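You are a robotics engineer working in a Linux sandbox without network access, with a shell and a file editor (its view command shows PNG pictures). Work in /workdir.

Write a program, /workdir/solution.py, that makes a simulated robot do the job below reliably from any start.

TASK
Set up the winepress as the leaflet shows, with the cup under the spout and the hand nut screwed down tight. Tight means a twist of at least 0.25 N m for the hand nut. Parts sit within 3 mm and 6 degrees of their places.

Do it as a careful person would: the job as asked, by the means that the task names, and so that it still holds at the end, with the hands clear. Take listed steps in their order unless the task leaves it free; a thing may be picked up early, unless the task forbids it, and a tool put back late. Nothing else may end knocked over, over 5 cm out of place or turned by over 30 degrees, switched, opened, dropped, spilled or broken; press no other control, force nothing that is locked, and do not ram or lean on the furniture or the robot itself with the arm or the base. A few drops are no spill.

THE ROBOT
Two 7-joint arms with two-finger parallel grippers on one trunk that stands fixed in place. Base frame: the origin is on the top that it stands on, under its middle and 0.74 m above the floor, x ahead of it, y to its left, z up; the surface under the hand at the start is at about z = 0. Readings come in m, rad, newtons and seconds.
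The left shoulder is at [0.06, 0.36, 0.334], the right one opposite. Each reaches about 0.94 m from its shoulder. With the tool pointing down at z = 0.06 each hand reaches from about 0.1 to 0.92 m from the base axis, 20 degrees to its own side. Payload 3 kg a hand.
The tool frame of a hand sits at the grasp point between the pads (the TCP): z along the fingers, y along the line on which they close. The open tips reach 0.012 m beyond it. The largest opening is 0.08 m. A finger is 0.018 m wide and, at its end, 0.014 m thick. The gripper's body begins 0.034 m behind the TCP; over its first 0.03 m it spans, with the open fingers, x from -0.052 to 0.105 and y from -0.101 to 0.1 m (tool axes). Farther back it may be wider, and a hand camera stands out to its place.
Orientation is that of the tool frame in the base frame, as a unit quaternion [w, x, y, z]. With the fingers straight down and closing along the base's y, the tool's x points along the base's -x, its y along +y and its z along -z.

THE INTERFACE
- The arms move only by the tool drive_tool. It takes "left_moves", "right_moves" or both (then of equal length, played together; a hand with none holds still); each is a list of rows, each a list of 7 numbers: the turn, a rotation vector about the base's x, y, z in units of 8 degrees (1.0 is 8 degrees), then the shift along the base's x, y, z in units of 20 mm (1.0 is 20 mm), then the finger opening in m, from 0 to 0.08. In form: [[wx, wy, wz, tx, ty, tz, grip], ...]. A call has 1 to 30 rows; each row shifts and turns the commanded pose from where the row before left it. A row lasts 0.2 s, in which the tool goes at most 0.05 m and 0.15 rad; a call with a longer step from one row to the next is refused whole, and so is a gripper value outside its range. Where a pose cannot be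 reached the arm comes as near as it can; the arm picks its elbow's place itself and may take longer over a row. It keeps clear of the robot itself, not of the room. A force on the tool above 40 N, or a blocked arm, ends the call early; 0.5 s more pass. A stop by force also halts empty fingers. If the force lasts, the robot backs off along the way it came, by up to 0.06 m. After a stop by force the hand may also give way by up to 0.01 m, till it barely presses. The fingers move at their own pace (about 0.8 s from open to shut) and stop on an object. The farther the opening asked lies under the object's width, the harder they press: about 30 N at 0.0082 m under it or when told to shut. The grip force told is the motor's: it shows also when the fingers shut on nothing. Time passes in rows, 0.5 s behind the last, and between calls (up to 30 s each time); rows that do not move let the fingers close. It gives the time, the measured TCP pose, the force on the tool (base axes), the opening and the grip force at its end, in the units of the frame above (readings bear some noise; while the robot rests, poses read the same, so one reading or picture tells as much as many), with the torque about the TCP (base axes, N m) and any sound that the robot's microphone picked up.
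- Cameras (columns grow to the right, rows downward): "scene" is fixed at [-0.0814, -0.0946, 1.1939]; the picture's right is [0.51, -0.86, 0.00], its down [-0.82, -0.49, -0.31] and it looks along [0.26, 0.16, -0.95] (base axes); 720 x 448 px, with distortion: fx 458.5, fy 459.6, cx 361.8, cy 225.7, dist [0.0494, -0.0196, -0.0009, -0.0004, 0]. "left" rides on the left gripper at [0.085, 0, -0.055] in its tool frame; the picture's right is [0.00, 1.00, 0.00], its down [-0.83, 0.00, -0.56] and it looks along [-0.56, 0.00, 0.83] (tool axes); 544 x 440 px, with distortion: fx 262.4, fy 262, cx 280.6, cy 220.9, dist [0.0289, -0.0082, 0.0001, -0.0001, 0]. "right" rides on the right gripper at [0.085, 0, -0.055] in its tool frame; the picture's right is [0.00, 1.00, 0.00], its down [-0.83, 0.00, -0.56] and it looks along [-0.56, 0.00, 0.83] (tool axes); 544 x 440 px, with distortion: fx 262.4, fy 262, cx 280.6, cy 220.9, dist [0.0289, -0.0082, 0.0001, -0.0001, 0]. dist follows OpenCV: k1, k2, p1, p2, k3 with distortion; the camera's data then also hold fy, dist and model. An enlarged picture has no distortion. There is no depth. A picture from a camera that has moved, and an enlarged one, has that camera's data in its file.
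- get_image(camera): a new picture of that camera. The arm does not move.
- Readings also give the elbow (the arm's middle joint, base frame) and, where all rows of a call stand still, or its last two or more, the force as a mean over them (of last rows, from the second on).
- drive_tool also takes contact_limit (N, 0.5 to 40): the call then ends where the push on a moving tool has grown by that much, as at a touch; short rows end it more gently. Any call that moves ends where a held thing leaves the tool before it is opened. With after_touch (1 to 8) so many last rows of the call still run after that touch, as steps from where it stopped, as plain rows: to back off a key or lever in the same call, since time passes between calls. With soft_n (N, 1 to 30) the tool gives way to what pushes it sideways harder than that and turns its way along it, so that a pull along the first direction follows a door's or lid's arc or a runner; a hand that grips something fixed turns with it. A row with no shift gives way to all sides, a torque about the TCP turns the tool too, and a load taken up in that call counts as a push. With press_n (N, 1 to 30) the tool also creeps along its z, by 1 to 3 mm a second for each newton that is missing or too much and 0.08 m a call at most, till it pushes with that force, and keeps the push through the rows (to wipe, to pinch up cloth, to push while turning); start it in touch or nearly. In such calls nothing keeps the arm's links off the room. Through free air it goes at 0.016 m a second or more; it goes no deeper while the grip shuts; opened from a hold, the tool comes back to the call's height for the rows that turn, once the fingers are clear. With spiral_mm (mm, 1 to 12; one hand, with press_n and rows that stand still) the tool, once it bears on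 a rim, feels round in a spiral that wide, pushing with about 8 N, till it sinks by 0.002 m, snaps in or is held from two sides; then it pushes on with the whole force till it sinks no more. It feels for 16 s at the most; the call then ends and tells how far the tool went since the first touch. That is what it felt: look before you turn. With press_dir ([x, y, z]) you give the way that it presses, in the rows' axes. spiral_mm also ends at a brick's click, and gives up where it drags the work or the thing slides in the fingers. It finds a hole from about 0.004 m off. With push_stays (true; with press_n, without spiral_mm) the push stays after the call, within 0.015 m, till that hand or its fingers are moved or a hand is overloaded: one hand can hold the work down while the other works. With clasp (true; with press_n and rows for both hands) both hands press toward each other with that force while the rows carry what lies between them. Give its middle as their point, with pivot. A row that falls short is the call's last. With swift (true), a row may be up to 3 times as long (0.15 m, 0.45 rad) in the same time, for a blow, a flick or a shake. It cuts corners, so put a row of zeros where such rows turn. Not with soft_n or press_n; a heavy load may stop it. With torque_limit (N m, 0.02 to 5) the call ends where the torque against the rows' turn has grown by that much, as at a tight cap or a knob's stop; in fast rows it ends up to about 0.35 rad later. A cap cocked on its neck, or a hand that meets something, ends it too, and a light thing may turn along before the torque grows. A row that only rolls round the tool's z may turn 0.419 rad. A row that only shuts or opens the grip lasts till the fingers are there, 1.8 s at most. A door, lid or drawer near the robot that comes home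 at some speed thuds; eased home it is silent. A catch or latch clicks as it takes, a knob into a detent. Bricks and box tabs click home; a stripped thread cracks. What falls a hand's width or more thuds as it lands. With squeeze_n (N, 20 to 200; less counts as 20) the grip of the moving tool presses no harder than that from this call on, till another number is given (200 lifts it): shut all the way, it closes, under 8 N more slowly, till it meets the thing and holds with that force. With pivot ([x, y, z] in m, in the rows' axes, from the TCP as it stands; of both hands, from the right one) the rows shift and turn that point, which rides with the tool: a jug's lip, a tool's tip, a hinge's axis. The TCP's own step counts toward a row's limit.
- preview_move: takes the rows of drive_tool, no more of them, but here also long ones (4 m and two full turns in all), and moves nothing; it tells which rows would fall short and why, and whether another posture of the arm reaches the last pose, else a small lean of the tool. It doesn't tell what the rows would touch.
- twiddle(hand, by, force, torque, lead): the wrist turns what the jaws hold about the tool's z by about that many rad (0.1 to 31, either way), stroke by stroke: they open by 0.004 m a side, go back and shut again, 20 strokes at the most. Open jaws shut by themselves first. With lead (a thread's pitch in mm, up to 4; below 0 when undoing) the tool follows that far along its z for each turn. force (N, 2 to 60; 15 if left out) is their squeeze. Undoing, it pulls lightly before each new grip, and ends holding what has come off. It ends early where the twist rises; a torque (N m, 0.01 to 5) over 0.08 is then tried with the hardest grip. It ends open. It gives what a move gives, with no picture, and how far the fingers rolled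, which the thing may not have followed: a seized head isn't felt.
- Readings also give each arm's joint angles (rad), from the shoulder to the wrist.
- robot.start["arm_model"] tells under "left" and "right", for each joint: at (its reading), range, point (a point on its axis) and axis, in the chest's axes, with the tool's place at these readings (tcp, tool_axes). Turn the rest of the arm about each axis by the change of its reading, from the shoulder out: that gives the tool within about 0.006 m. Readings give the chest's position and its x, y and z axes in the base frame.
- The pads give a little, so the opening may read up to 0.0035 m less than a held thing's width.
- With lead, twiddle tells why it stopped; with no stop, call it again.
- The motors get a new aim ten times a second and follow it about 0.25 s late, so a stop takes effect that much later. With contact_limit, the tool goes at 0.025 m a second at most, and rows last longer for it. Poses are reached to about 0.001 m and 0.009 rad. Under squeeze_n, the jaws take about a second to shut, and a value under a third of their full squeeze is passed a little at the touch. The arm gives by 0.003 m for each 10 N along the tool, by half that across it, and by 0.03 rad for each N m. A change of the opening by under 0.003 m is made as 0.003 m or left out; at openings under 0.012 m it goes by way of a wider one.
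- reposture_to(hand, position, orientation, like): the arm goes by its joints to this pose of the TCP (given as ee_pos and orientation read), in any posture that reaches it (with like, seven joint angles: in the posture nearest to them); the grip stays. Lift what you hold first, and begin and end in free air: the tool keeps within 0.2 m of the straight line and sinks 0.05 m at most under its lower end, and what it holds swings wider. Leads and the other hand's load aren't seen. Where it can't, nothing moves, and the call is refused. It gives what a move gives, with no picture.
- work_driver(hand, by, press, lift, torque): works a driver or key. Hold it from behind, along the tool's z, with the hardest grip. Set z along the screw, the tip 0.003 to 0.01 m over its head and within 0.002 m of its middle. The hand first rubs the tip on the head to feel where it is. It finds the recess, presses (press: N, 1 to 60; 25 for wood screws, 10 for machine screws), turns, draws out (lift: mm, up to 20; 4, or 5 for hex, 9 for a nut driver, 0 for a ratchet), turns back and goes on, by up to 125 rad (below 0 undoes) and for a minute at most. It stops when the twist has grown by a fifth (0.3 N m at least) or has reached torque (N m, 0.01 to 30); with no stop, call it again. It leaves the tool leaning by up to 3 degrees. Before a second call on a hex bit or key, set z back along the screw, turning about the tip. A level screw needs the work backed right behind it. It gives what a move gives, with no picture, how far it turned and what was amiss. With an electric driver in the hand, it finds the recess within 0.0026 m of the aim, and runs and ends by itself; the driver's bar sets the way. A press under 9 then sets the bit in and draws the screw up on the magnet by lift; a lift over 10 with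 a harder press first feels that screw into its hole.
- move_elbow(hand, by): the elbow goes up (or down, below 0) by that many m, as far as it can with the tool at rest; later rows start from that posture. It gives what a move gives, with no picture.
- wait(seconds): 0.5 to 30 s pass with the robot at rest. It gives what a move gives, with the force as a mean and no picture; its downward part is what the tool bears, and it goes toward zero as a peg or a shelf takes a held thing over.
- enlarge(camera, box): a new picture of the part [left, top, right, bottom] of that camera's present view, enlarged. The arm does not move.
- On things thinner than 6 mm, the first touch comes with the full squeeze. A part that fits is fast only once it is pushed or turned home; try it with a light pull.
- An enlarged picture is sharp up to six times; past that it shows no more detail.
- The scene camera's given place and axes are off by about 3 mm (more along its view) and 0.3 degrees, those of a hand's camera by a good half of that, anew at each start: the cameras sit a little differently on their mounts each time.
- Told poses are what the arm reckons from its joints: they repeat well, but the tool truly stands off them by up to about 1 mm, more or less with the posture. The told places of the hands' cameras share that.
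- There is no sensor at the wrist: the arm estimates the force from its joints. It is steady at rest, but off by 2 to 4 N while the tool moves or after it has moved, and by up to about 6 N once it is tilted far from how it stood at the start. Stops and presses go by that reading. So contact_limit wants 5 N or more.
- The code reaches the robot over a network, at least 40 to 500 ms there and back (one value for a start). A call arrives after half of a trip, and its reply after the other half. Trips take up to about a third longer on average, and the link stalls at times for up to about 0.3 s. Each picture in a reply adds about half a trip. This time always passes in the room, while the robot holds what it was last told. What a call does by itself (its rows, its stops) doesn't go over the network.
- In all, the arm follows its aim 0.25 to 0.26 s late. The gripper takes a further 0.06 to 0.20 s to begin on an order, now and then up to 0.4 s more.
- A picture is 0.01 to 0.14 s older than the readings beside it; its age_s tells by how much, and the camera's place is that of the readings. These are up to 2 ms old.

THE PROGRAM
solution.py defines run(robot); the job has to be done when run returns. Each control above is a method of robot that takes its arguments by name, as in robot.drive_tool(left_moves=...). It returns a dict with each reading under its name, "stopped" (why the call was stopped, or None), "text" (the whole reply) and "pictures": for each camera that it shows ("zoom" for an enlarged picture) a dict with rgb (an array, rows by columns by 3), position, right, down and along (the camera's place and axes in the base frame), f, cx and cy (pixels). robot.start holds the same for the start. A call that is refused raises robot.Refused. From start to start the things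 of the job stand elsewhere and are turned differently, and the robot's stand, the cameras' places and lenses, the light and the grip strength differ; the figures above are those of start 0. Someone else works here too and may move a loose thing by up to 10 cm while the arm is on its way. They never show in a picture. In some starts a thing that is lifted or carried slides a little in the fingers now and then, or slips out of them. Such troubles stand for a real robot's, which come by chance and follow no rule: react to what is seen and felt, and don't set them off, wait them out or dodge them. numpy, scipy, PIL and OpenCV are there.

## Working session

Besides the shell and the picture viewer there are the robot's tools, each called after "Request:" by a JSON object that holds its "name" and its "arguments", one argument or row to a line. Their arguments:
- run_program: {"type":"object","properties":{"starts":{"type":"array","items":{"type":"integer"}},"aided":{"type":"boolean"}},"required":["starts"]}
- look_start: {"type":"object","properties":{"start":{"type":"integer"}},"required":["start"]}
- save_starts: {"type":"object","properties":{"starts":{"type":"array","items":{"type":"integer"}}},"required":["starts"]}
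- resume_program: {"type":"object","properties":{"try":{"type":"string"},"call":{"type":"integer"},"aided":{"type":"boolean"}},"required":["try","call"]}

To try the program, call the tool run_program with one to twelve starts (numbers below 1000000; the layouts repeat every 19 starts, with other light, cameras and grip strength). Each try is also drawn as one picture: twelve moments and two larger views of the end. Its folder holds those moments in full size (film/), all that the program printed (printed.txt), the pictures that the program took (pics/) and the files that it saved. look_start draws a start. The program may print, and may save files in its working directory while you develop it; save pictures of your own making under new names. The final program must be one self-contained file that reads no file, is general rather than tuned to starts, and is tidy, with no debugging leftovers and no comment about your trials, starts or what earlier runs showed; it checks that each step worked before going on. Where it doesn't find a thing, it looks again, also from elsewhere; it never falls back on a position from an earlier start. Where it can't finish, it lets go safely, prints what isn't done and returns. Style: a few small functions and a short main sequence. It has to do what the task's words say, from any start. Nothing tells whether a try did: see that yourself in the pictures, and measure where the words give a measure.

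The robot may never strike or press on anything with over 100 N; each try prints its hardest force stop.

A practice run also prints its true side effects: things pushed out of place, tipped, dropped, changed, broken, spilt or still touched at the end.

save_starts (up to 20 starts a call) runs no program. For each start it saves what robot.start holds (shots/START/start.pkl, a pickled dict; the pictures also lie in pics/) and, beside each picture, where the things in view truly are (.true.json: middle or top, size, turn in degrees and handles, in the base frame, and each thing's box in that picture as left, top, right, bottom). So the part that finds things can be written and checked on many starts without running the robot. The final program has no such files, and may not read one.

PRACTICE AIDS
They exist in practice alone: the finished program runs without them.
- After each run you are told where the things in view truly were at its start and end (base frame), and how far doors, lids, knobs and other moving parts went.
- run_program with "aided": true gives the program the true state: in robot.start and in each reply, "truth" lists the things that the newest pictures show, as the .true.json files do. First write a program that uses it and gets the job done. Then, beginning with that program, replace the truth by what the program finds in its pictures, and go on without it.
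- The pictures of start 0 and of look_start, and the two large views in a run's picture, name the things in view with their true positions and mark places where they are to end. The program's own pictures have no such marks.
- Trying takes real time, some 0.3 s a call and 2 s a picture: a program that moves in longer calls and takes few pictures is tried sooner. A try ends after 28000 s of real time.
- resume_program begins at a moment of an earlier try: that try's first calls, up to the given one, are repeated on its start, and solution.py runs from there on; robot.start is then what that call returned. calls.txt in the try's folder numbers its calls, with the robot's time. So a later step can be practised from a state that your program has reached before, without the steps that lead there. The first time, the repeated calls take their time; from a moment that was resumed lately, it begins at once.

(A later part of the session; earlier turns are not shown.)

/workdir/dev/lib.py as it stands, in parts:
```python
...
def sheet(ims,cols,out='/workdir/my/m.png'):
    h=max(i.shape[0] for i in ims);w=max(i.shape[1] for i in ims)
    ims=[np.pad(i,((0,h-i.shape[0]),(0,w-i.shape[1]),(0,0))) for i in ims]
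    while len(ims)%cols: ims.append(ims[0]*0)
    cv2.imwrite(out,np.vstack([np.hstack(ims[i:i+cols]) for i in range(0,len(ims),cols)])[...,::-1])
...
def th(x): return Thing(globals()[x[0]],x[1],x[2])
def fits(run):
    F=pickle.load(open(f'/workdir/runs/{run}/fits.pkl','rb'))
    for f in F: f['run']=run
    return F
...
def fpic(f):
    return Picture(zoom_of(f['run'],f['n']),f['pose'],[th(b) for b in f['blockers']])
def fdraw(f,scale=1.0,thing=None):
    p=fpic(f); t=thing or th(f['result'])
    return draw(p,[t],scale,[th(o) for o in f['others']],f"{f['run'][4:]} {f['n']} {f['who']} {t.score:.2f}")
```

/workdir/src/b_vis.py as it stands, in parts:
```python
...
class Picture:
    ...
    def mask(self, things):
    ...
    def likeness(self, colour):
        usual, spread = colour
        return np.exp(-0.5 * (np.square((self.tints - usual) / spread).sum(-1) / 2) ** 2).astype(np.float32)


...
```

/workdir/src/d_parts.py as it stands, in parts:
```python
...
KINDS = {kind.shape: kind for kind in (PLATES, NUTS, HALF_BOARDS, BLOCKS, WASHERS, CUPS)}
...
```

View /workdir/my/m.png

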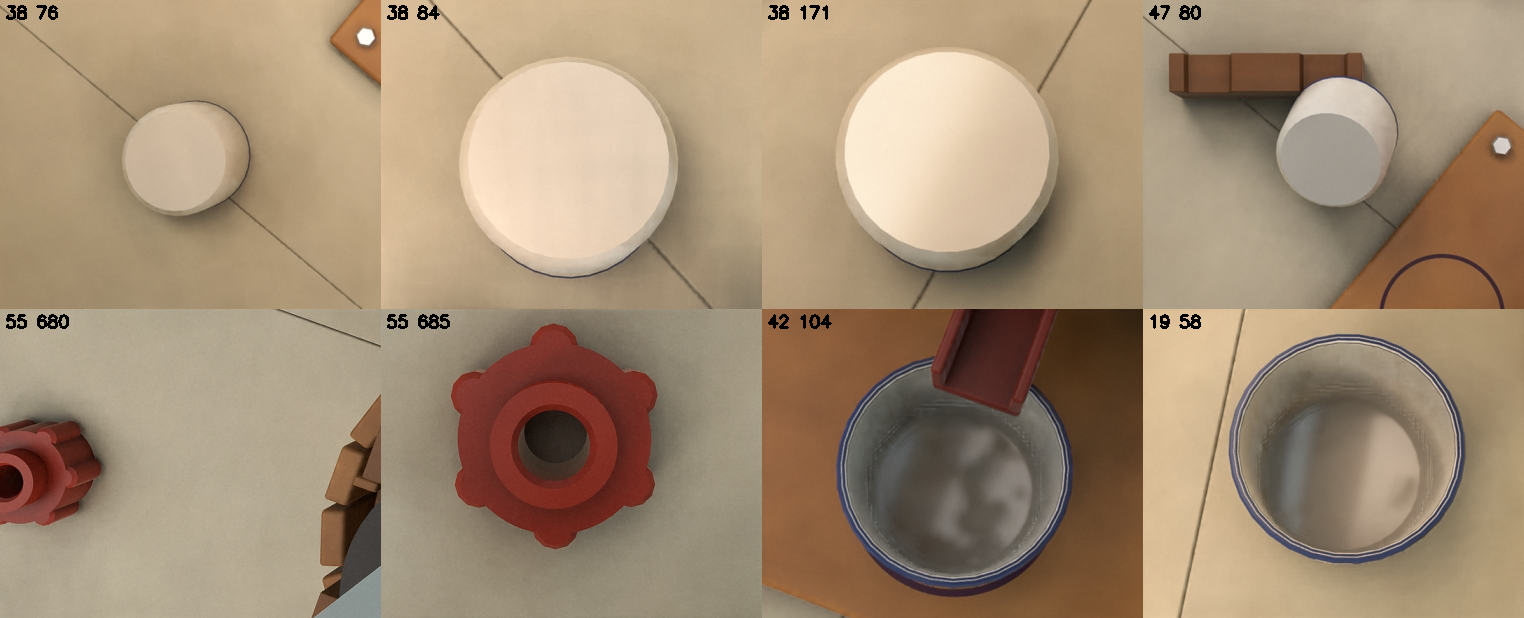

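```bash
cd /workdir; awk '$1>=684' runs/019_start42/log.txt | grep -v "fit scan.* 0\.[0-5]\|fit look_at_load" | head -48 | sed -e 's/  */ /g' | cut -c1-175; echo; awk '$1>=237 && $1<=482' runs/019_start42/log.txt | grep "> pick\|> shift\|> set_down\|fit pick\|! \|> place\|fit scan.* 0\.[7-9]" | sed -e 's/  */ /g' | cut -c1-130 | head -70
```

```text
 684 1451.8 . l reposture_to [ 481.6 -179. 200. -158. -9. 169.5] w20.0 F [-0.3 -2.3 0.3] q [0.78 0.51 0.07 1.74 0.5 0.83 0.35] 
 685 1453.6 . l reposture_to [ 475.7 -179.7 81.4 -180. -54.7 -150.5] w20.0 F [ 1.6 -3.9 -1.1] q [0.65 0.98 0.06 1.31 0.84 1.38 0.81] 
 687 1454.9 load [ 6. -0.5 45.4 179.6 55. 179.6] truth-est [ 2.2 0.2 -0.3] yaw -150.0 tilt 1
 688 1458.2 . l drive_tool [ 2.1 -0.5 -41.6] g0 [ 474.9 -179.7 40.6 179.8 -55.1 -150.1] w20.0 F [ 2.1 -2.5 1. ] q [0.65 1.08 0.07 1.25 0.84 1.36 0.8 ] 
 689 1460.4 . l drive_tool [ 0.2 0.3 -21.5] g0 [ 475.6 -179.8 21.4 179.7 -55.2 -150. ] w20.0 F [ 1.5 -1.4 0.6] q [0.65 1.13 0.08 1.21 0.83 1.35 0.79] STOP stopped in row 4 (le
 690 1461.8 . l drive_tool [-0.5 0.4 -2.3] g0 [ 475. -179.4 21.4 -179.8 -55. -150.3] w20.0 F [ 1.5 -2.3 3.4] q [0.65 1.12 0.08 1.22 0.84 1.34 0.78] 
 691 1463.4 . l drive_tool [0. 0. 0.] g32 [ 474.8 -179.2 21.5 -179.8 -54.8 -150.5] w32.0 F [ 0.7 -1.6 0.4] q [0.65 1.12 0.07 1.22 0.83 1.34 0.78] 
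 692 1467.4 . l drive_tool [49.6 28.4 40.4] g32 [ 523.9 -150.2 59.1 -179.8 -54.8 -150.5] w32.0 F [-0.8 -0.4 1.1] q [0.58 1.12 0.06 1.12 0.79 1.47 0.81] 
 692 1467.4 > fetch upper blocks
 692 1467.4 > pick left 1.96
 693 1470.0 . l reposture_to [ 490.2 -171.3 91.6 179.8 -20. -149.6] w32.0 F [ 0.5 -0.4 0.4] q [0.81 0.77 0.02 1.56 0.41 0.94 1.08] 
 694 1471.2 . l drive_tool [0. 0. 0.] g44 [ 490. -171.6 91.5 179.8 -20.1 -149.7] w44.0 F [ 0.5 -0.3 0.4] q [0.81 0.77 0.02 1.56 0.41 0.94 1.08] 
 696 1472.5 fit pick BLOCK 0.97 [ 439.7 -199.8 0.1 -0. -0. 30. ] moved [-0.3 0.2 0.1] truth-est [ 2.3 -0.2 -0.1] yaw -150.0 tilt 0
 697 1475.2 . l drive_tool [ -5.7 -4. -24.3] g44 [ 482.5 -174.3 67.4 -179.9 -19.9 -150.2] w44.0 F [-0.6 -1.5 1.5] q [0.81 0.81 0.03 1.57 0.41 0.89 1.07] 
 698 1478.1 . l drive_tool [-13.6 -8.7 -42. ] g44 [ 468.2 -183.6 25.8 -179.9 -19.9 -150.2] w44.0 F [ 0. -1.6 0.9] q [0.83 0.88 0.04 1.55 0.43 0.83 1.07] 
 699 1479.5 . l drive_tool [0. 0. 0.] g0 [ 468.3 -183.6 26. -179.9 -19.9 -150.2] w19.2 F [ 0.1 -1.5 1.1] q [0.83 0.88 0.04 1.55 0.43 0.83 1.07] 
 700 1482.9 . l drive_tool [ 0.6 0.6 59.4] g0 [ 468.7 -182.8 84.8 -179.9 -19.9 -149.7] w19.0 F [-1. -2.4 0.2] q [0.83 0.76 0.04 1.59 0.41 0.89 1.1 ] 
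 701 1482.9 load [ 21.9 -0.2 35.8 -179.9 20.2 -179.8] truth-est [ 2.5 -0.3 0.4] yaw -150.0 tilt 0
 701 1482.9 > place upper blocks left 1.94
 702 1487.7 . l reposture_to [363.4 116.9 295.4 179.9 -20.2 90.3] w19.0 F [-2.6 -0.1 -0.7] q [ 0.67 -0.29 0.11 2.46 -0.23 1.24 -0.69] 
 704 1489.0 load [ 22. -0.2 35.6 -179.9 19.9 -179.8] truth-est [ 2.9 -0. 0.1] yaw 90.0 tilt 0
 705 1494.0 . l drive_tool [ 2.2 -0.1 -82.7] g0 [ 363.6 117.8 213. -179.8 -20.1 89.9] w19.0 F [ 0. -1. 0.5] q [ 0.65 -0.15 0.12 2.55 -0.28 1. -0.63] 
 706 1494.0 load [ 22. -0.3 35.6 -179.9 19.9 -179.9] truth-est [ 2.9 -0.1 -0.2] yaw 90.0 tilt 0
 707 1494.0 fit look_at_press PRESS 0.74 [391.7 150.5 0.4 -0.1 0. -89.9] moved [-1.4 0.7 0.4] 
 708 1496.4 . l drive_tool [-1.1 0.3 0.1] g0 [ 362.5 116.9 213.4 -179.9 -19.9 89.9] w19.0 F [-0.2 -0.8 -0.5] q [ 0.65 -0.15 0.12 2.55 -0.27 1. -0.63] 
 709 1496.4 load [ 22. -0.3 35.6 -179.9 19.9 -179.9] truth-est [ 2.6 -0.2 -0. ] yaw 90.0 tilt 0
 710 1496.4 fit look_at_press PRESS 0.72 [391.9 150.7 0.3 -0.1 0. -89.9] moved [-1.2 0.9 0.3] 
 711 1499.2 . l drive_tool [ -0.1 0.4 -16.7] g0 [ 362.8 117.6 197.8 -179.8 -19.9 90.4] w19.0 F [-0.2 -0.9 3.2] q [ 0.65 -0.12 0.12 2.56 -0.28 0.97 -0.61] 
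 712 1500.4 . l drive_tool [0. 0. 0.] g25 [ 362.4 117.8 196.3 -179.8 -19.9 90.4] w25.0 F [-0.4 -1.6 0.2] q [ 0.65 -0.12 0.12 2.57 -0.28 0.96 -0.61] 
 713 1504.3 . l drive_tool [ 0.4 -23.9 65.8] g25 [ 363.5 94. 261.8 -179.8 -19.9 90.4] w25.0 F [ 1.2 -1.1 -0.8] q [ 0.67 -0.19 0.14 2.45 -0.23 1.15 -0.64] 
 714 1504.3 fit look_at_press PRESS 0.70 [391.5 150.7 0.2 -0. -0. -89.9] moved [-1.7 0.9 0.2] 
 715 1504.3 fit check_seat BLOCK 0.93 [361.9 150.5 172.1 0. -0.1 -89.7] moved [ 0.2 -0.1 -0.1] truth-est [ 3.2 -0.5 -0.1] yaw 90.0 tilt 0
 715 1504.3 > fetch upper blocks
 715 1504.3 > shift_part
 715 1504.3 > pick right 0.80
 716 1512.5 . l reposture_to [195.4 401.3 796.3 167.8 11.4 150. ] w25.0 F [-1.7 -2.1 1.4] q [-0.31 -0.8 0. 1.45 0.01 2.2 -0.81] 
 716 1512.5 ! pick no free route for the right arm
 716 1512.5 ! shift_part no free route for the right arm
 716 1512.5 ! fetch no free route for the right arm
 716 1512.5 > recover
 716 1512.5 > fetch upper blocks
 716 1512.5 > shift_part
 716 1512.5 > pick right -0.20
 716 1512.5 ! pick no free route for the right arm
 716 1512.5 ! shift_part no free route for the right arm
 716 1512.5 ! fetch no free route for the right arm
 716 1512.5 > recover
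 716 1512.5 > fetch upper blocks

 252 495.2 fit scan BLOCK 0.88 [262.5 68.9 14.8 81.7 8.5 136.9] moved [3.2 3.8 6.7] truth-est [3. 1.5 2.3] yaw -43.0 tilt 82
 257 504.6 fit scan BLOCK 0.21 [270. 88.3 0. -0. -0. 138.9] moved [0.6 0.8 0. ] truth-est [ 4. -8.3 6. ] yaw -43.0 tilt 82
 257 504.6 fit scan BLOCK 0.95 [264.2 74.6 12.7 82.5 7.8 137. ] moved [-1.2 0. 4.4] truth-est [ 1.2 -4.2 4.6] yaw -43.0 tilt 82
 263 522.2 fit scan BLOCK 0.32 [271.8 82.9 0. 0. -0. 139.1] moved [0. 0.9 0. ] truth-est [ 2.2 -2.9 6. ] yaw -43.0 tilt 82
 263 522.2 fit scan BLOCK 0.82 [262.5 71. 15.3 82.2 7.9 136.7] moved [-0. -1.4 7. ] truth-est [ 2.9 -0.6 2. ] yaw -43.0 tilt 82
 270 537.4 fit scan BLOCK 0.94 [261.4 71.6 11.7 82.1 7.7 136.6] moved [1.2 1.4 3.5] truth-est [ 3.9 -1.1 5.5] yaw -43.0 tilt 82
 279 556.1 fit scan BLOCK 0.59 [ 403.2 -510. -0. -0. 0. -0.1] moved [ 0.2 0.7 -0. ] truth-est [-112.2 231. 0. ] yaw -92.0 tilt 0
 288 578.3 fit scan BLOCK 0.19 [267.8 78.9 0. -0. 0. 131.6] moved [-0.5 0.9 0. ] truth-est [6.2 1.1 6. ] yaw -43.0 tilt 82
 288 578.3 fit scan BLOCK 0.91 [263.7 67.3 14.3 81.9 8.8 137.1] moved [3.4 2.1 6.1] truth-est [1.8 3.1 2.9] yaw -43.0 tilt 82
 293 590.4 fit scan BLOCK 0.44 [262.5 72.6 10. 90. 0. 139.1] moved [0.5 0.9 0. ] truth-est [ 3. -2.4 9. ] yaw -43.0 tilt 82
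 293 590.4 fit scan BLOCK 0.90 [262.5 71.6 15.2 81.9 7.9 137. ] moved [ 0.1 -1.3 7. ] truth-est [ 2.9 -1.2 2. ] yaw -43.0 tilt 82
 304 614.2 fit scan BLOCK 0.29 [273.5 85.2 0. -0. 0. 136.9] moved [ 1. 0.8 -0. ] truth-est [ 0.5 -5.2 6. ] yaw -43.0 tilt 82
 304 614.2 fit scan BLOCK 0.29 [262.6 71.4 10. 90. 0. 138.5] moved [ 0.9 -0.4 -0. ] truth-est [ 2.7 -1.1 9. ] yaw -43.0 tilt 82
 304 614.2 fit scan BLOCK 0.94 [262.1 72.5 13.3 81.8 8. 136.8] moved [-0.5 0.9 5.2] truth-est [ 3.3 -2. 3.8] yaw -43.0 tilt 82
 306 614.2 fit scan BLOCK 0.67 [ 109.5 -522.1 0. 0. 0. 35.2] moved [ 0.9 0.2 -0. ] truth-est [181.5 243.1 -0. ] yaw -92.0 tilt 0
 313 635.1 fit scan BLOCK 0.96 [263.5 73.9 13.7 81.9 7.7 137.3] moved [ 2.9 -4.1 5.5] truth-est [ 2. -3.5 3.5] yaw -43.0 tilt 82
 319 650.4 fit scan BLOCK 0.17 [271.2 83.8 1.6 -0. -0. 140.4] moved [ 0.7 -0.8 1.6] truth-est [ 2.8 -3.8 4.4] yaw -43.0 tilt 82
 319 650.4 fit scan BLOCK 0.37 [264.5 73. 10.9 90. 0. 139. ] moved [ 0.3 -0.6 0.9] truth-est [ 1. -2.9 8.1] yaw -43.0 tilt 82
 319 650.4 fit scan BLOCK 0.94 [263.9 73. 14.6 82.3 8. 136.9] moved [-0.2 -0.9 6.3] truth-est [ 1.5 -2.6 2.7] yaw -43.0 tilt 82
 334 684.0 fit scan BLOCK 0.43 [254.2 63.6 10. 90. 0. 127.5] moved [ 0.7 1.8 -0. ] truth-est [9.5 8.5 9. ] yaw -43.0 tilt 82
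 334 684.0 fit scan BLOCK 0.88 [259.8 59.5 10.5 82.4 8.4 136.9] moved [ 3.9 -2.4 2.2] truth-est [ 5.6 10.9 6.8] yaw -43.0 tilt 82
 335 684.0 fit scan BLOCK 0.52 [-105.7 691.3 50. 90. -90. 90.2] moved [ 1.8 0.9 -0. ] truth-est [ 366.7 -611.3 -31. ] yaw -43.0 ti
 347 709.6 > pick left 2.00
 354 728.2 fit pick BLOCK 0.95 [ 461.2 -229.9 -0.1 -0. 0. -72.2] moved [-0.8 -0.1 -0.1] truth-est [ 3.8 -0.1 0.1] yaw 108.0 tilt 0
 359 739.3 > place lower blocks left 1.38
 377 770.2 fit scan BLOCK 0.90 [263.5 72.8 14.6 82.1 8.1 136.9] moved [-0.1 0.1 6.4] truth-est [ 1.9 -2.4 2.6] yaw -43.0 tilt 82
 382 781.5 fit scan BLOCK 0.31 [271.4 79.2 0. -0. 0. 133.4] moved [-0.6 -1.2 0. ] truth-est [2.6 0.8 6. ] yaw -43.0 tilt 82
 382 781.5 fit scan BLOCK 0.28 [271.2 79.1 4.5 -0. 0. 133.2] moved [-0.2 -0. 4.5] truth-est [2.8 0.9 1.5] yaw -43.0 tilt 82
 382 781.5 fit scan BLOCK 0.88 [262.6 69.2 14.7 81.7 8.6 137. ] moved [2.4 2.5 6.6] truth-est [2.9 1.2 2.4] yaw -43.0 tilt 82
 387 789.8 fit scan BLOCK 0.94 [264.2 75. 12.8 82.4 7.8 137. ] moved [-1.1 -0. 4.5] truth-est [ 1.2 -4.6 4.5] yaw -43.0 tilt 82
 393 804.6 fit scan BLOCK 0.82 [262.7 71.1 15.3 82.1 8.1 136.7] moved [-0. -1.4 7.1] truth-est [ 2.6 -0.6 1.9] yaw -43.0 tilt 82
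 400 818.9 fit scan BLOCK 0.95 [261.3 71.6 12.1 82.1 7.7 136.6] moved [1.5 1.3 3.9] truth-est [ 4. -1.1 5.1] yaw -43.0 tilt 82
 408 838.0 fit scan BLOCK 0.50 [ 403.5 -509.8 -0. -0. 0. -0.1] moved [ 0.9 -0.9 -0. ] truth-est [-112.5 230.8 0. ] yaw -92.0 tilt 
 408 838.0 fit scan BLOCK 0.48 [ 452.8 -509.8 48.4 -89.6 -90. 89.5] moved [ 0.9 -0. -1.6] truth-est [-148.8 230.8 -35.4] yaw -92.0
 417 857.5 fit scan BLOCK 0.38 [259.1 65.7 10. 90. -0. 131.5] moved [0.7 0.9 0. ] truth-est [5.2 5.6 9. ] yaw -43.0 tilt 82
 417 857.5 fit scan BLOCK 0.91 [263.8 67. 14.7 82. 8.8 137.2] moved [3.6 2.3 6.5] truth-est [1.6 3.4 2.5] yaw -43.0 tilt 82
 423 871.0 fit scan BLOCK 0.29 [256.4 71.5 8.8 90. -0. 133.4] moved [-1.4 0.7 -1.2] truth-est [ 8.1 -0.4 10.2] yaw -43.0 tilt 82
 423 871.0 fit scan BLOCK 0.96 [259.3 72.8 12.3 82.1 7.9 136.6] moved [0.7 2.6 4.1] truth-est [ 6.1 -2.3 4.9] yaw -43.0 tilt 82
 436 901.3 fit scan BLOCK 0.18 [263.3 84.3 0. 0. 0. 136.5] moved [-0.7 0.9 0. ] truth-est [10.7 -4.3 6. ] yaw -43.0 tilt 82
 436 901.3 fit scan BLOCK 0.28 [263. 84.6 -0.8 -2.4 0.9 136.6] moved [-0.8 0.1 -0.8] truth-est [11.5 -4.4 6.8] yaw -43.0 tilt 82
 436 901.3 fit scan BLOCK 0.27 [261.9 71.6 10. 90. 0. 138.6] moved [ 0.9 -0.5 0. ] truth-est [ 3.5 -1.4 9. ] yaw -43.0 tilt 82
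 436 901.3 fit scan BLOCK 0.25 [264.8 69.6 13.1 90. 0. 138.1] moved [ 3. -2.1 3.1] truth-est [0.5 0.7 5.9] yaw -43.0 tilt 82
 436 901.3 fit scan BLOCK 0.93 [262. 72.3 14. 81.8 8. 136.7] moved [0.1 0.4 5.8] truth-est [ 3.4 -1.8 3.2] yaw -43.0 tilt 82
 437 901.3 fit scan BLOCK 0.17 [ 149.1 -545.3 49.9 178.6 -90. -61.3] moved [-2.7 0.7 -0.1] truth-est [136. 277.8 -36.9] yaw -92.0 
 438 901.3 fit scan BLOCK 0.66 [ 107. -523.7 0. 0. 0. 35.2] moved [0.9 0.7 0. ] truth-est [184. 244.7 -0. ] yaw -92.0 tilt 0
 445 922.3 fit scan BLOCK 0.37 [266.6 76.8 10. 90. 0. 142.2] moved [ 0.9 0.6 -0. ] truth-est [-0.6 -7.1 9. ] yaw -43.0 tilt 82
 445 922.3 fit scan BLOCK 0.95 [263.7 74. 13.9 81.9 7.8 137.3] moved [-2.3 -3.4 5.7] truth-est [ 1.8 -3.6 3.3] yaw -43.0 tilt 82
 451 939.2 fit scan BLOCK 0.37 [265.1 72.4 12.1 90. 0. 139.1] moved [ 0.7 -1.6 2.1] truth-est [ 0.3 -2.3 6.9] yaw -43.0 tilt 82
 451 939.2 fit scan BLOCK 0.96 [264.3 73. 14.9 82.3 8. 136.9] moved [-0. -1.2 6.7] truth-est [ 1.1 -2.6 2.3] yaw -43.0 tilt 82
 466 972.2 fit scan BLOCK 0.31 [269.3 84.5 5.3 0. 0. 126.1] moved [2.5 7.8 5.3] truth-est [ 4.7 -4.5 0.7] yaw -43.0 tilt 82
 466 972.2 fit scan BLOCK 0.36 [255.6 61.8 10. 90. 0. 127.3] moved [ 0.9 -0.2 -0. ] truth-est [ 8. 10.3 9. ] yaw -43.0 tilt 82
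 466 972.2 fit scan BLOCK 0.88 [259.4 58.1 9.5 82.5 8.3 136.8] moved [ 2.1 -2. 1.2] truth-est [ 6. 12.3 7.8] yaw -43.0 tilt 82
 472 984.4 > pick left 2.00
 476 993.1 fit pick BLOCK 0.95 [ 333.2 -151.6 0. 0. 0. -117.8] moved [-0.3 -0.7 0.1] truth-est [ 2.8 -0.4 -0. ] yaw -118.0 tilt 0
```

```bash
cd /workdir; export OMP_NUM_THREADS=1; cat > dev/t31.py <<'E'
exec(open('dev/lib.py').read())
TN={'HALF_BOARD':'half board','BLOCK':'notched block','PLATE':'pressure plate','WASHER':'thick washer','NUT':'hand nut','CUP':'enamel cup'}
rows=[]
for run in sorted(d.split('/')[-1] for d in glob.glob('runs/01[789]_start*')):
    G={}
    for f in fits(run):
        if f['who']=='scan' and f['result'][2]>G.get(f['n'],{'result':(0,0,0)})['result'][2]: G[f['n']]=f
    for n,f in G.items():
        t=th(f['result'])
        if t.score<0.55: continue
        c=[x for x in f['truth'] if x['name']==TN[f['result'][0]]]
        d=min([np.linalg.norm(t.middle-x['centre']) for x in c]+[9])
        p=fpic(f); m=(p.mask([t])>p.mask(p.blockers)); lk=p.likeness(KINDS[t.shape].colour)[m].mean()
        rows.append((run,n,f['result'][0],t.score,d,lk,f))
for k in TN:
    T=[r for r in rows if r[2]==k and r[4]<0.015]; Fa=[r for r in rows if r[2]==k and r[4]>=0.015]
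    print(k,'true',len(T),np.percentile([r[5] for r in T],[0,5,25,50]).round(2),'false',[(r[0][9:],r[1],round(float(r[3]),2),round(float(r[4]),2),round(float(r[5]),2)) for r in Fa][:14])
Fa=sorted([r for r in rows if r[4]>=0.015 and r[4]<9 or r[4]==9 and r[2]!='CUP'],key=lambda r:-r[3])[:12]
sheet([fdraw(r[6],0.6) for r in Fa],4)
E
python dev/t31.py
```

```text
HALF_BOARD true 87 [0.06 0.14 0.7  0.75] false []
BLOCK true 147 [0.28 0.54 0.66 0.78] false [('42', 279, 0.68, 0.26, 0.58), ('42', 306, 0.68, 0.3, 0.28), ('42', 408, 0.67, 0.26, 0.57), ('42', 438, 0.66, 0.31, 0.29), ('42', 466, 0.88, 0.02, 0.28), ('42', 524, 0.69, 0.26, 0.6), ('42', 554, 0.63, 0.32, 0.31), ('42', 583, 0.87, 0.02, 0.26)]
PLATE true 30 [0.   0.65 0.78 0.82] false []
WASHER true 30 [0.02 0.16 0.63 0.66] false []
NUT true 26 [0.55 0.69 0.77 0.78] false [('55', 596, 0.84, 9.0, 0.74), ('55', 600, 0.86, 9.0, 0.74), ('55', 610, 0.8, 9.0, 0.47), ('55', 617, 0.83, 9.0, 0.43), ('55', 628, 0.95, 9.0, 0.78), ('55', 632, 0.85, 9.0, 0.74), ('55', 642, 0.8, 9.0, 0.45), ('55', 649, 0.83, 9.0, 0.42), ('55', 659, 0.96, 9.0, 0.78), ('55', 663, 0.85, 9.0, 0.73), ('55', 673, 0.8, 9.0, 0.43), ('55', 680, 0.81, 9.0, 0.41)]
CUP true 51 [0.06 0.38 0.56 0.61] false [('8', 72, 0.71, 0.44, 0.51), ('9', 57, 0.66, 0.03, 0.45), ('35', 63, 0.57, 0.49, 0.01), ('38', 76, 0.92, 9.0, 0.52), ('47', 51, 0.68, 0.03, 0.48), ('47', 86, 0.68, 0.05, 0.52), ('47', 92, 0.78, 0.02, 0.63), ('47', 100, 0.55, 0.59, 0.05), ('47', 107, 0.82, 0.62, 0.01), ('47', 108, 1.0, 0.02, 0.69), ('47', 166, 0.66, 0.05, 0.52), ('47', 181, 0.57, 0.6, 0.05), ('47', 188, 0.62, 0.62, 0.01), ('47', 189, 1.0, 0.02, 0.7)]
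```

View /workdir/my/m.png

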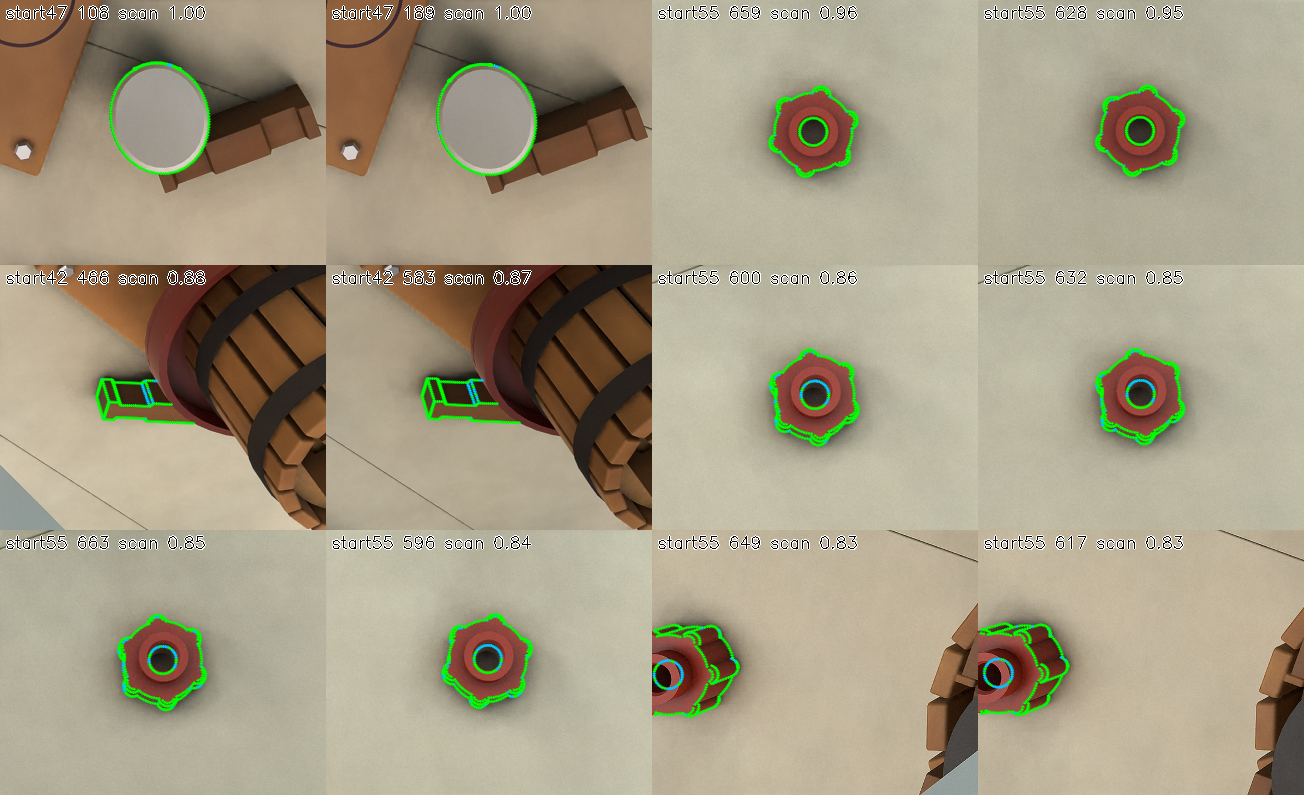

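```bash
cd /workdir && wc -l src/*.py && cat src/a_geom.py src/b_vis.py
```

```text
  199 src/a_geom.py
  196 src/b_vis.py
   99 src/c_find.py
  112 src/d_parts.py
  188 src/e_arm.py
   95 src/f_hand.py
  142 src/g_bench.py
  107 src/h_look.py
  359 src/i_work.py
 1497 total
"""Sets up the winepress: cup, half boards, two layers of blocks, plate, washer and hand nut.

Lengths are in metres, angles in radians, and poses are 4 x 4 matrices in the base frame.
"""
from contextlib import suppress
from dataclasses import dataclass
from functools import cached_property
from itertools import chain, product

import cv2
import numpy as np
from scipy import ndimage
from scipy.optimize import least_squares
from scipy.sparse.csgraph import shortest_path
from scipy.spatial import ConvexHull, cKDTree
from scipy.spatial.transform import Rotation

MM = 0.001
DEG = np.pi / 180
UP = np.array([0.0, 0.0, 1.0])
HANDS = ("left", "right")


# ---------------------------------------------------------------- poses and shapes

def frame(position=(0, 0, 0), turn=(0, 0, 0)):
    pose = np.eye(4)
    pose[:3, :3], pose[:3, 3] = Rotation.from_rotvec(turn).as_matrix(), position
    return pose


def flat(x=0.0, y=0.0, z=0.0, yaw=0.0):
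    return frame((x, y, z), (0, 0, yaw))


def tool(x, y, z, yaw=0.0, lean=0.0):
    """A hand that points down; its wrist leans toward the yaw's heading, away from its camera."""
    return flat(x, y, z, yaw) @ frame(turn=(0, np.pi + lean, 0))


def shifted(pose, by):
    return frame(by) @ pose


def apply(pose, points):
    return points @ pose[:3, :3].T + pose[:3, 3]


def inverse(pose):
    return np.linalg.inv(pose)


def yaw_of(pose):
    return np.arctan2(pose[1, 0], pose[0, 0])


def turn_between(a, b):
    return Rotation.from_matrix(b[:3, :3] @ a[:3, :3].T).as_rotvec()


def gap(a, b):
    return np.linalg.norm(a[:3, 3] - b[:3, 3])


def tilt_of(pose):
    return np.arccos(np.clip(pose[2, 2], -1, 1))


def unit(vectors):
    return vectors / (np.linalg.norm(vectors, axis=-1, keepdims=True) + 1e-12)


def box(x0, x1, y0, y1, z0, z1):
    """Corners of a box; like the other building blocks it takes millimetres."""
    return np.array(list(product((x0, x1), (y0, y1), (z0, z1)))) * MM


def circle(radius, z, x=0.0, y=0.0, start=0.0, end=2 * np.pi, count=49):
    angle = np.linspace(start, end, count)
    return np.c_[x + radius * np.cos(angle), y + radius * np.sin(angle), np.full(count, z)] * MM


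def disc(radius, z0, z1, **where):
    return np.r_[circle(radius, z0, **where), circle(radius, z1, **where)]


def around(solid, count):
    return [apply(flat(yaw=2 * np.pi * i / count), solid) for i in range(count)]


def mirrored(solid):
    return [solid, solid * (-1, 1, 1)]


def spaced(a, b, step):
    count = max(1, round(np.linalg.norm(b - a) / step))
    return a + (np.arange(count)[:, None] + 0.5) / count * (b - a)


class Shape:
    """A union of convex solids, with points along its edges and along the lines drawn on it.

    rim is the width of the blue band along its upper edge, if it has one.
    """

    def __init__(self, solids, lines=(), step=1.5 * MM, rim=0.0):
        hulls = [ConvexHull(solid) for solid in solids]
        self.planes = [np.unique(hull.equations.round(7), axis=0) for hull in hulls]
        self.solids, self.corners, self.rim = solids, np.concatenate(solids), rim
        self.middle = (self.corners.min(0) + self.corners.max(0)) / 2
        self.radius = np.linalg.norm(self.corners - self.middle, axis=1).max()
        rows = []
        for hull in hulls:
            for i, k in np.argwhere(hull.neighbors > np.arange(len(hull.neighbors))[:, None]):
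                faces = hull.equations[[i, hull.neighbors[i, k]], :3]
                if faces[0] @ faces[1] < 0.9999:
                    a, b = hull.points[np.delete(hull.simplices[i], k)]
                    rows += [(point, unit(b - a), *faces) for point in spaced(a, b, step)]
        rows = np.array(rows)
        point, one, other = rows[:, 0], rows[:, 2], rows[:, 3]
        sides = (one - other, other - one, one + other)
        filled = sum(self.distance(point + 0.3 * MM * unit(side)) < -0.1 * MM for side in sides)
        self.sharp = (one * other).sum(1) < 0.85
        keep = np.where(self.sharp, filled % 2 == 0, filled == 0)
        drawn = [(point, unit(b - a), (0, 0, 0), (0, 0, 0))
                 for line in lines for a, b in zip(line, line[1:]) for point in spaced(a, b, step)]
        self.edges = np.concatenate([rows[keep], np.reshape(drawn, (-1, 4, 3))])
        self.sharp = np.r_[self.sharp[keep], np.ones(len(drawn), bool)]

    @cached_property
    def skin(self):
        """About sixty points spread over the edges."""
        return self.edges[::len(self.edges) // 60 + 1, 0]

    def distance(self, points):
        """A lower bound of each point's distance from the shape, negative inside."""
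        return np.min([(points @ planes[:, :3].T + planes[:, 3]).max(-1) for planes in self.planes], axis=0)

    def hides(self, eye, points, margin=-0.1 * MM):
        """Which points cannot be seen from the eye because the shape is in the way."""
        hidden = np.zeros(len(points), bool)
        for planes in self.planes:
            height = points @ planes[:, :3].T + planes[:, 3] - margin
            slope = (eye - points) @ planes[:, :3].T
            crossing = -height / np.where(np.abs(slope) < 1e-12, 1e-12, slope)
            enters = np.where(slope < 0, crossing, 0).max(1)
            hidden |= np.maximum(enters, 0) < np.minimum(np.where(slope < 0, 1, crossing).min(1), 1)
        return hidden

    def outline(self, eye):
        """Points and directions of the edges that show from the eye."""
        point, along, one, other = self.edges.transpose(1, 0, 2)
        front, back = (((eye - point) * face).sum(1) >= 0 for face in (one, other))
        shows = np.flatnonzero(np.where(self.sharp, front | back, front != back))
        shows = shows[~self.hides(eye, point[shows])]
        return point[shows], along[shows]


def line(*points):
    return np.array(points) * MM


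PRESS = Shape(
    [box(-114.6, 193.3, -104.3, 104.3, 0, 12), disc(99.6, 61.6, 81.2), box(95, 131, -10.8, 10.8, 60, 72),
     disc(77.8, 84.5, 96), disc(66.7, 96, 140), *around(box(68.8, 76.6, -9.9, 9.9, 96, 164.8), 20),
     np.r_[disc(8, 139, 245), circle(6, 247)]],
    [circle(32.2, 12, x=146.4), circle(34, 12, x=146.4), circle(95, 81.2), circle(77.8, 138.6), circle(77.8, 151.2)],
    step=3 * MM)
HALF_BOARD = Shape(
    [disc(66.3, 0, 14, start=0.0377, end=np.pi - 0.0377, count=33),
     np.r_[box(-19, 19, 26.5, 40.5, 14, 25), box(-16, 16, 26.5, 40.5, 25, 30)],
     *mirrored(np.r_[box(41.4, 50, 7.5, 29.5, 14, 14), box(44, 50, 7.5, 29.5, 14, 20)])],
    [circle(9.5, 14, start=0.27, end=np.pi - 0.27, count=13)])
BLOCK = Shape(
    [box(-50, 50, -10, 10, 4, 22),
     *[np.r_[box(*wide, -10, 10, low, low), box(*narrow, -10, 10, high, high)]
       for wide, narrow in (((-19.5, 19.5), (-17.6, 17.6)), ((40.7, 50), (42.5, 50)), ((-40.7, -50), (-42.5, -50)))
       for low, high in ((4, 0), (22, 26))]])
PLATE = Shape([disc(43, 0, 6.5), disc(18, 6.5, 21)], [circle(8.8, 21)])
WASHER = Shape([disc(18, 0, 7)], [circle(10, 7)])
PEG_REST = Shape([disc(42, 0, 2, count=13), disc(7, 2, 13, count=13)], step=1)
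NUT = Shape([disc(24, 8, 24), disc(14, 0, 8),
             *around(np.r_[disc(5.8, 9.7, 22.3, x=22.6, count=17), disc(4.2, 8, 24, x=22.6, count=17)], 6)],
            [circle(8.5, 24)])
CUP = Shape([np.concatenate([circle(*ring, count=33) for ring in ((25, 0), (26.8, 0.5), (28, 1.8), (28.5, 3.5), (28.7, 38.8))])],
            rim=2.4 * MM)
LEAFLET = Shape(
    [np.r_[box(-210, 210, -96, -94, 3, 3), box(-210, 210, 52.4, 54.4, 265, 266)]],
    [line((50, -90.6, 14), (152, -90.6, 14), (152, -57.6, 72.5), (50, -57.6, 72.5), (50, -90.6, 14))], step=6 * MM)
FINGER = Shape([box(-9, 9, 0, 15, -6, 12), np.r_[box(-9, 9, 7, 15, -6, -6), box(-11, 11, 12, 27, -40, -25)]], step=5 * MM)
PRESS_BULK = Shape([box(-115, 194, -105, 105, 0, 13), disc(101, 12, 82, count=25), box(95, 131, -11, 11, 60, 72),
                    disc(79, 82, 140, count=25), *around(box(68, 77, -21, 21, 140, 165), 12),
                    disc(8, 140, 247, count=13)], step=1)
LEAFLET_BULK = Shape([np.r_[box(-210, 210, -96, 96, 0, 3), box(-210, 210, 52, 56, 265, 266)]], step=1)
WALL = Shape([box(0, 300, -1500, 1500, -100, 1500)], step=1)
ARM_BASE = Shape([np.r_[disc(80, 0, 60, count=13), circle(60, 140, count=13), box(-110, 65, -108, 108, 0, 30)],
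                  disc(60, 140, 390, count=13), box(-50, 50, -125, 125, 275, 385)], step=1)
POLE = Shape([disc(48, 0, 70, count=13), box(-125, 68, -25, 25, 65, 120),
              np.r_[circle(19, 100, x=-5, count=9), circle(19, 1100, x=-205, count=9)]], step=1)


# ---------------------------------------------------------------- pictures

TABLE_TINT = np.array([5.0, 0.06, 0.17])
TABLE_COLOUR = (-0.1, -0.01, 0.01), (0.6, 0.05, 0.05)
WALL_COLOUR = (-0.6, -0.23, 0.07), (0.8, 0.07, 0.15)
POMACE_COLOUR = (-1.2, 0.5, -0.6), (0.6, 0.3, 0.25)


@dataclass(eq=False)
class Thing:
    shape: Shape
    pose: np.ndarray
    score: float = 1.0

    @property
    def middle(self):
        return apply(self.pose, self.shape.middle)

    def distance(self, points):
        return self.shape.distance(apply(inverse(self.pose), points))

    def hides(self, eye, points, margin=0.5 * MM):
        back = inverse(self.pose)
        return self.shape.hides(apply(back, eye), apply(back, points), margin)


def gradient(image, blur):
    """Slopes along the rows and columns, per length of the blur."""
    smooth = cv2.GaussianBlur(image, (0, 0), blur)
    return [cv2.Sobel(smooth, cv2.CV_32F, *way, scale=blur / 8) for way in ((1, 0), (0, 1))]


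def camera_pose(data):
    pose = np.eye(4)
    pose[:3] = np.transpose([data[key] for key in ("right", "down", "along", "position")])
    return pose


class Picture:
    """An undistorted picture, the camera's pose, and the things known to block its view."""

    def __init__(self, data, pose, blockers=()):
        self.data, self.pose, self.eye, self.blockers = data, pose, pose[:3, 3], list(blockers)
        self.focus, self.centre = data["f"], np.array([data["cx"], data["cy"]])
        self.rgb = np.asarray(data["rgb"], np.float32)
        self.size = np.array(self.rgb.shape[1::-1])

    def relative_to(self, origin):
        """The same picture, with all places told in that frame."""
        back = inverse(origin)
        return Picture(self.data, back @ self.pose, [Thing(each.shape, back @ each.pose) for each in self.blockers])

    def project(self, points):
        local = (points - self.eye) @ self.pose[:3, :3]
        return self.centre + self.focus * local[..., :2] / np.maximum(local[..., 2:], 1e-4)

    def covers(self, pixels, border=3):
        return ((pixels >= border) & (pixels < self.size - 1 - border)).all(-1)

    def pixels_per_metre(self, point):
        return self.focus / ((point - self.eye) @ self.pose[:3, 2])

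    def shows(self, points, others=()):
        seen = self.covers(self.project(points))
        for thing in [*self.blockers, *others]:
            seen[seen] = ~thing.hides(self.eye, points[seen])
        return seen

    def has_good_view(self, thing, others=(), share=0.95):
        line_of_sight = self.eye - thing.middle
        return (np.linalg.norm(line_of_sight) < 0.8 and unit(line_of_sight)[2] > 0.45
                and self.shows(apply(thing.pose, thing.shape.corners), others).mean() >= share)

    def edges_of(self, thing, others=()):
        """The thing's edge points in view (in its own frame), and their normals in the picture."""
        local, along = thing.shape.outline(apply(inverse(thing.pose), self.eye))
        points = apply(thing.pose, local)
        run = self.project(apply(thing.pose, local + 0.1 * MM * along)) - self.project(points)
        seen = self.shows(points, others)
        return local[seen], unit(run[seen])[:, ::-1] * (1, -1)

    def slopes(self, thing, grain=0.0):
        """The colours' slopes along the rows and columns, fit for finding the thing to within the grain.

        A blue rim is made to count as one edge, along its middle.
        """
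        scale = np.clip(self.pixels_per_metre(thing.middle), 0, 12 / MM)
        blur, rim = max(1.0, 0.6 * grain * scale), thing.shape.rim * scale
        colours = np.sqrt(self.rgb + 10)
        if not rim:
            return gradient(colours, blur)
        blue = cv2.GaussianBlur(colours[..., 2] - colours[..., 0], (0, 0), max(0.5, rim / 8))
        band = cv2.morphologyEx(blue, cv2.MORPH_TOPHAT, np.ones((2 * int(rim) + 3,) * 2))
        blur = 0.7 * max(blur, rim / 3)
        bends = gradient(np.dstack(gradient(band, blur)), blur)
        crest = bends[0][..., :1] + bends[1][..., 1:] < 0
        beside = cv2.dilate(cv2.GaussianBlur(band, (0, 0), blur), np.ones((2 * int(3 * blur) + 1,) * 2))[..., None] < 0.4
        return [np.dstack([24 * bend * crest, slope * beside]) for bend, slope in zip(bends, gradient(colours, blur))]

    def mask(self, things):
        mask = np.zeros(self.rgb.shape[:2], np.uint8)
        for thing in things:
            for solid in thing.shape.solids:
                points = apply(thing.pose, solid)
                points = points[(points - self.eye) @ self.pose[:3, 2] > 0.01]
                if len(points) > 2:
                    cv2.fillConvexPoly(mask, cv2.convexHull(self.project(points).round().astype(np.int32)), 1)
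        return mask

    @cached_property
    def tints(self):
        """Brightness, red over green and green over blue, each against the table's own."""
        red, green, blue = np.log(cv2.GaussianBlur(self.rgb, (0, 0), 0.7) + 3).transpose(2, 0, 1)
        tints = np.dstack([green, red - green, green - blue])
        beige = (np.abs(tints - TABLE_TINT) < (0.7, 0.09, 0.1)).all(-1)
        return tints - (np.median(tints[beige], axis=0) if beige.mean() > 0.03 else TABLE_TINT)

    def likeness(self, colour):
        usual, spread = colour
        return np.exp(-0.5 * (np.square((self.tints - usual) / spread).sum(-1) / 2) ** 2).astype(np.float32)


def sample(image, pixels):
    pixels = pixels.astype(np.float32)
    return cv2.remap(image, pixels[..., 0], pixels[..., 1], cv2.INTER_LINEAR, borderMode=cv2.BORDER_REPLICATE)


def edge_strength(slopes, pixels, normals):
    """How clearly an edge runs through the pixels, square to the normals; from 0 to 1."""
    sx, sy = (sample(slope, pixels) for slope in slopes)
    nx, ny = normals[:, None, :1], normals[:, None, 1:]
    across, aslant = (np.linalg.norm(part, axis=-1) for part in (sx * nx + sy * ny, sx * ny - sy * nx))
    strength = np.maximum(across - aslant, 0)
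    return strength / (strength + 0.25)


def search(picture, thing, reach, yaws=(0,), others=(), grain=1.5 * MM):
    """The level shift and turn of the thing at which its edges meet the picture's best."""
    slopes = picture.slopes(thing, grain)
    steps = np.arange(-round(reach / grain), round(reach / grain) + 1) * grain
    shifts = np.array([(x, y, 0) for x, y in product(steps, steps) if np.hypot(x, y) <= reach + grain / 2])
    best = Thing(thing.shape, thing.pose, 0.0)
    for yaw in yaws:
        pose = frame(thing.middle) @ flat(yaw=yaw) @ frame(-thing.middle) @ thing.pose
        local, normals = picture.edges_of(Thing(thing.shape, pose), others)
        if len(local) < 20:
            continue
        thin = slice(None, None, len(local) // 250 + 1)
        pixels = picture.project(apply(pose, local[thin])[:, None] + shifts)
        scores = (edge_strength(slopes, pixels, normals[thin]) * picture.covers(pixels)).mean(0)
        if scores.max() > best.score:
            best = Thing(thing.shape, shifted(pose, shifts[scores.argmax()]), scores.max())
    return best


def nearest_edges(slopes, pixels, normals, spread):
    """For each point, the distance along its normal to a near and clear edge, and how clear that is."""
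    steps = np.arange(-np.ceil(2.5 * spread), np.ceil(2.5 * spread) + 1)
    profile = edge_strength(slopes, pixels[:, None] + steps[:, None] * normals[:, None], normals)
    before, peak, after = profile[:, :-2], profile[:, 1:-1], profile[:, 2:]
    merit = peak * ((peak >= before) & (peak > after)) * np.exp(-0.5 * (steps[1:-1] / spread) ** 2)
    at = np.arange(len(pixels)), merit.argmax(1)
    fraction = 0.5 * (before - after)[at] / np.minimum((before + after - 2 * peak)[at], -1e-6)
    return steps[1:-1][at[1]] + np.clip(fraction, -0.5, 0.5), peak[at] * (merit[at] > 0)


def fit(picture, thing, slack, others=(), reach=2 * MM):
    """Refines a pose on the picture's edges.

    slack tells how far it may well be off: along the base's x, y, z, then about them.
    The score is the share of the thing's edges that the picture bears out.
    """
    slopes, scale = picture.slopes(thing), picture.pixels_per_metre(thing.middle)
    change, stiffness, pose = np.zeros(6), np.diag(1 / np.square(slack)), thing.pose
    fine = max(1.5, thing.shape.rim * scale / 2)
    for i, spread in enumerate(np.geomspace(np.clip(reach * scale, 2, 30), fine, 8).tolist() + [fine] * 2):
        if i % 4 == 0:
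            local, normals = picture.edges_of(Thing(thing.shape, pose), others)
            if len(local) < 20:
                return Thing(thing.shape, pose, 0.0)
        points = apply(pose, local)
        pixels = picture.project(points)
        miss, clear = nearest_edges(slopes, pixels, normals, spread)
        pull = np.stack([((picture.project(points + 1e-5 * axis) - pixels) * normals).sum(1) / 1e-5
                         for axis in np.eye(3)], axis=1)
        effect = np.c_[pull, np.cross(points - apply(pose, thing.shape.middle), pull)]
        step = np.zeros(6)
        for _ in range(4):
            weight = (clear / spread / (1 + ((miss - effect @ step) / (0.6 * spread)) ** 2)) ** 2 * 200 / len(miss)
            step = np.linalg.solve(effect.T * weight @ effect + stiffness,
                                   effect.T @ (weight * miss) - stiffness @ change)
        change += step
        pose = frame(thing.middle + change[:3], change[3:]) @ frame(-thing.middle) @ thing.pose
    return Thing(thing.shape, pose, np.mean((np.abs(miss) < max(fine, 0.35 * MM * scale)) & (clear > 0.25)))
```

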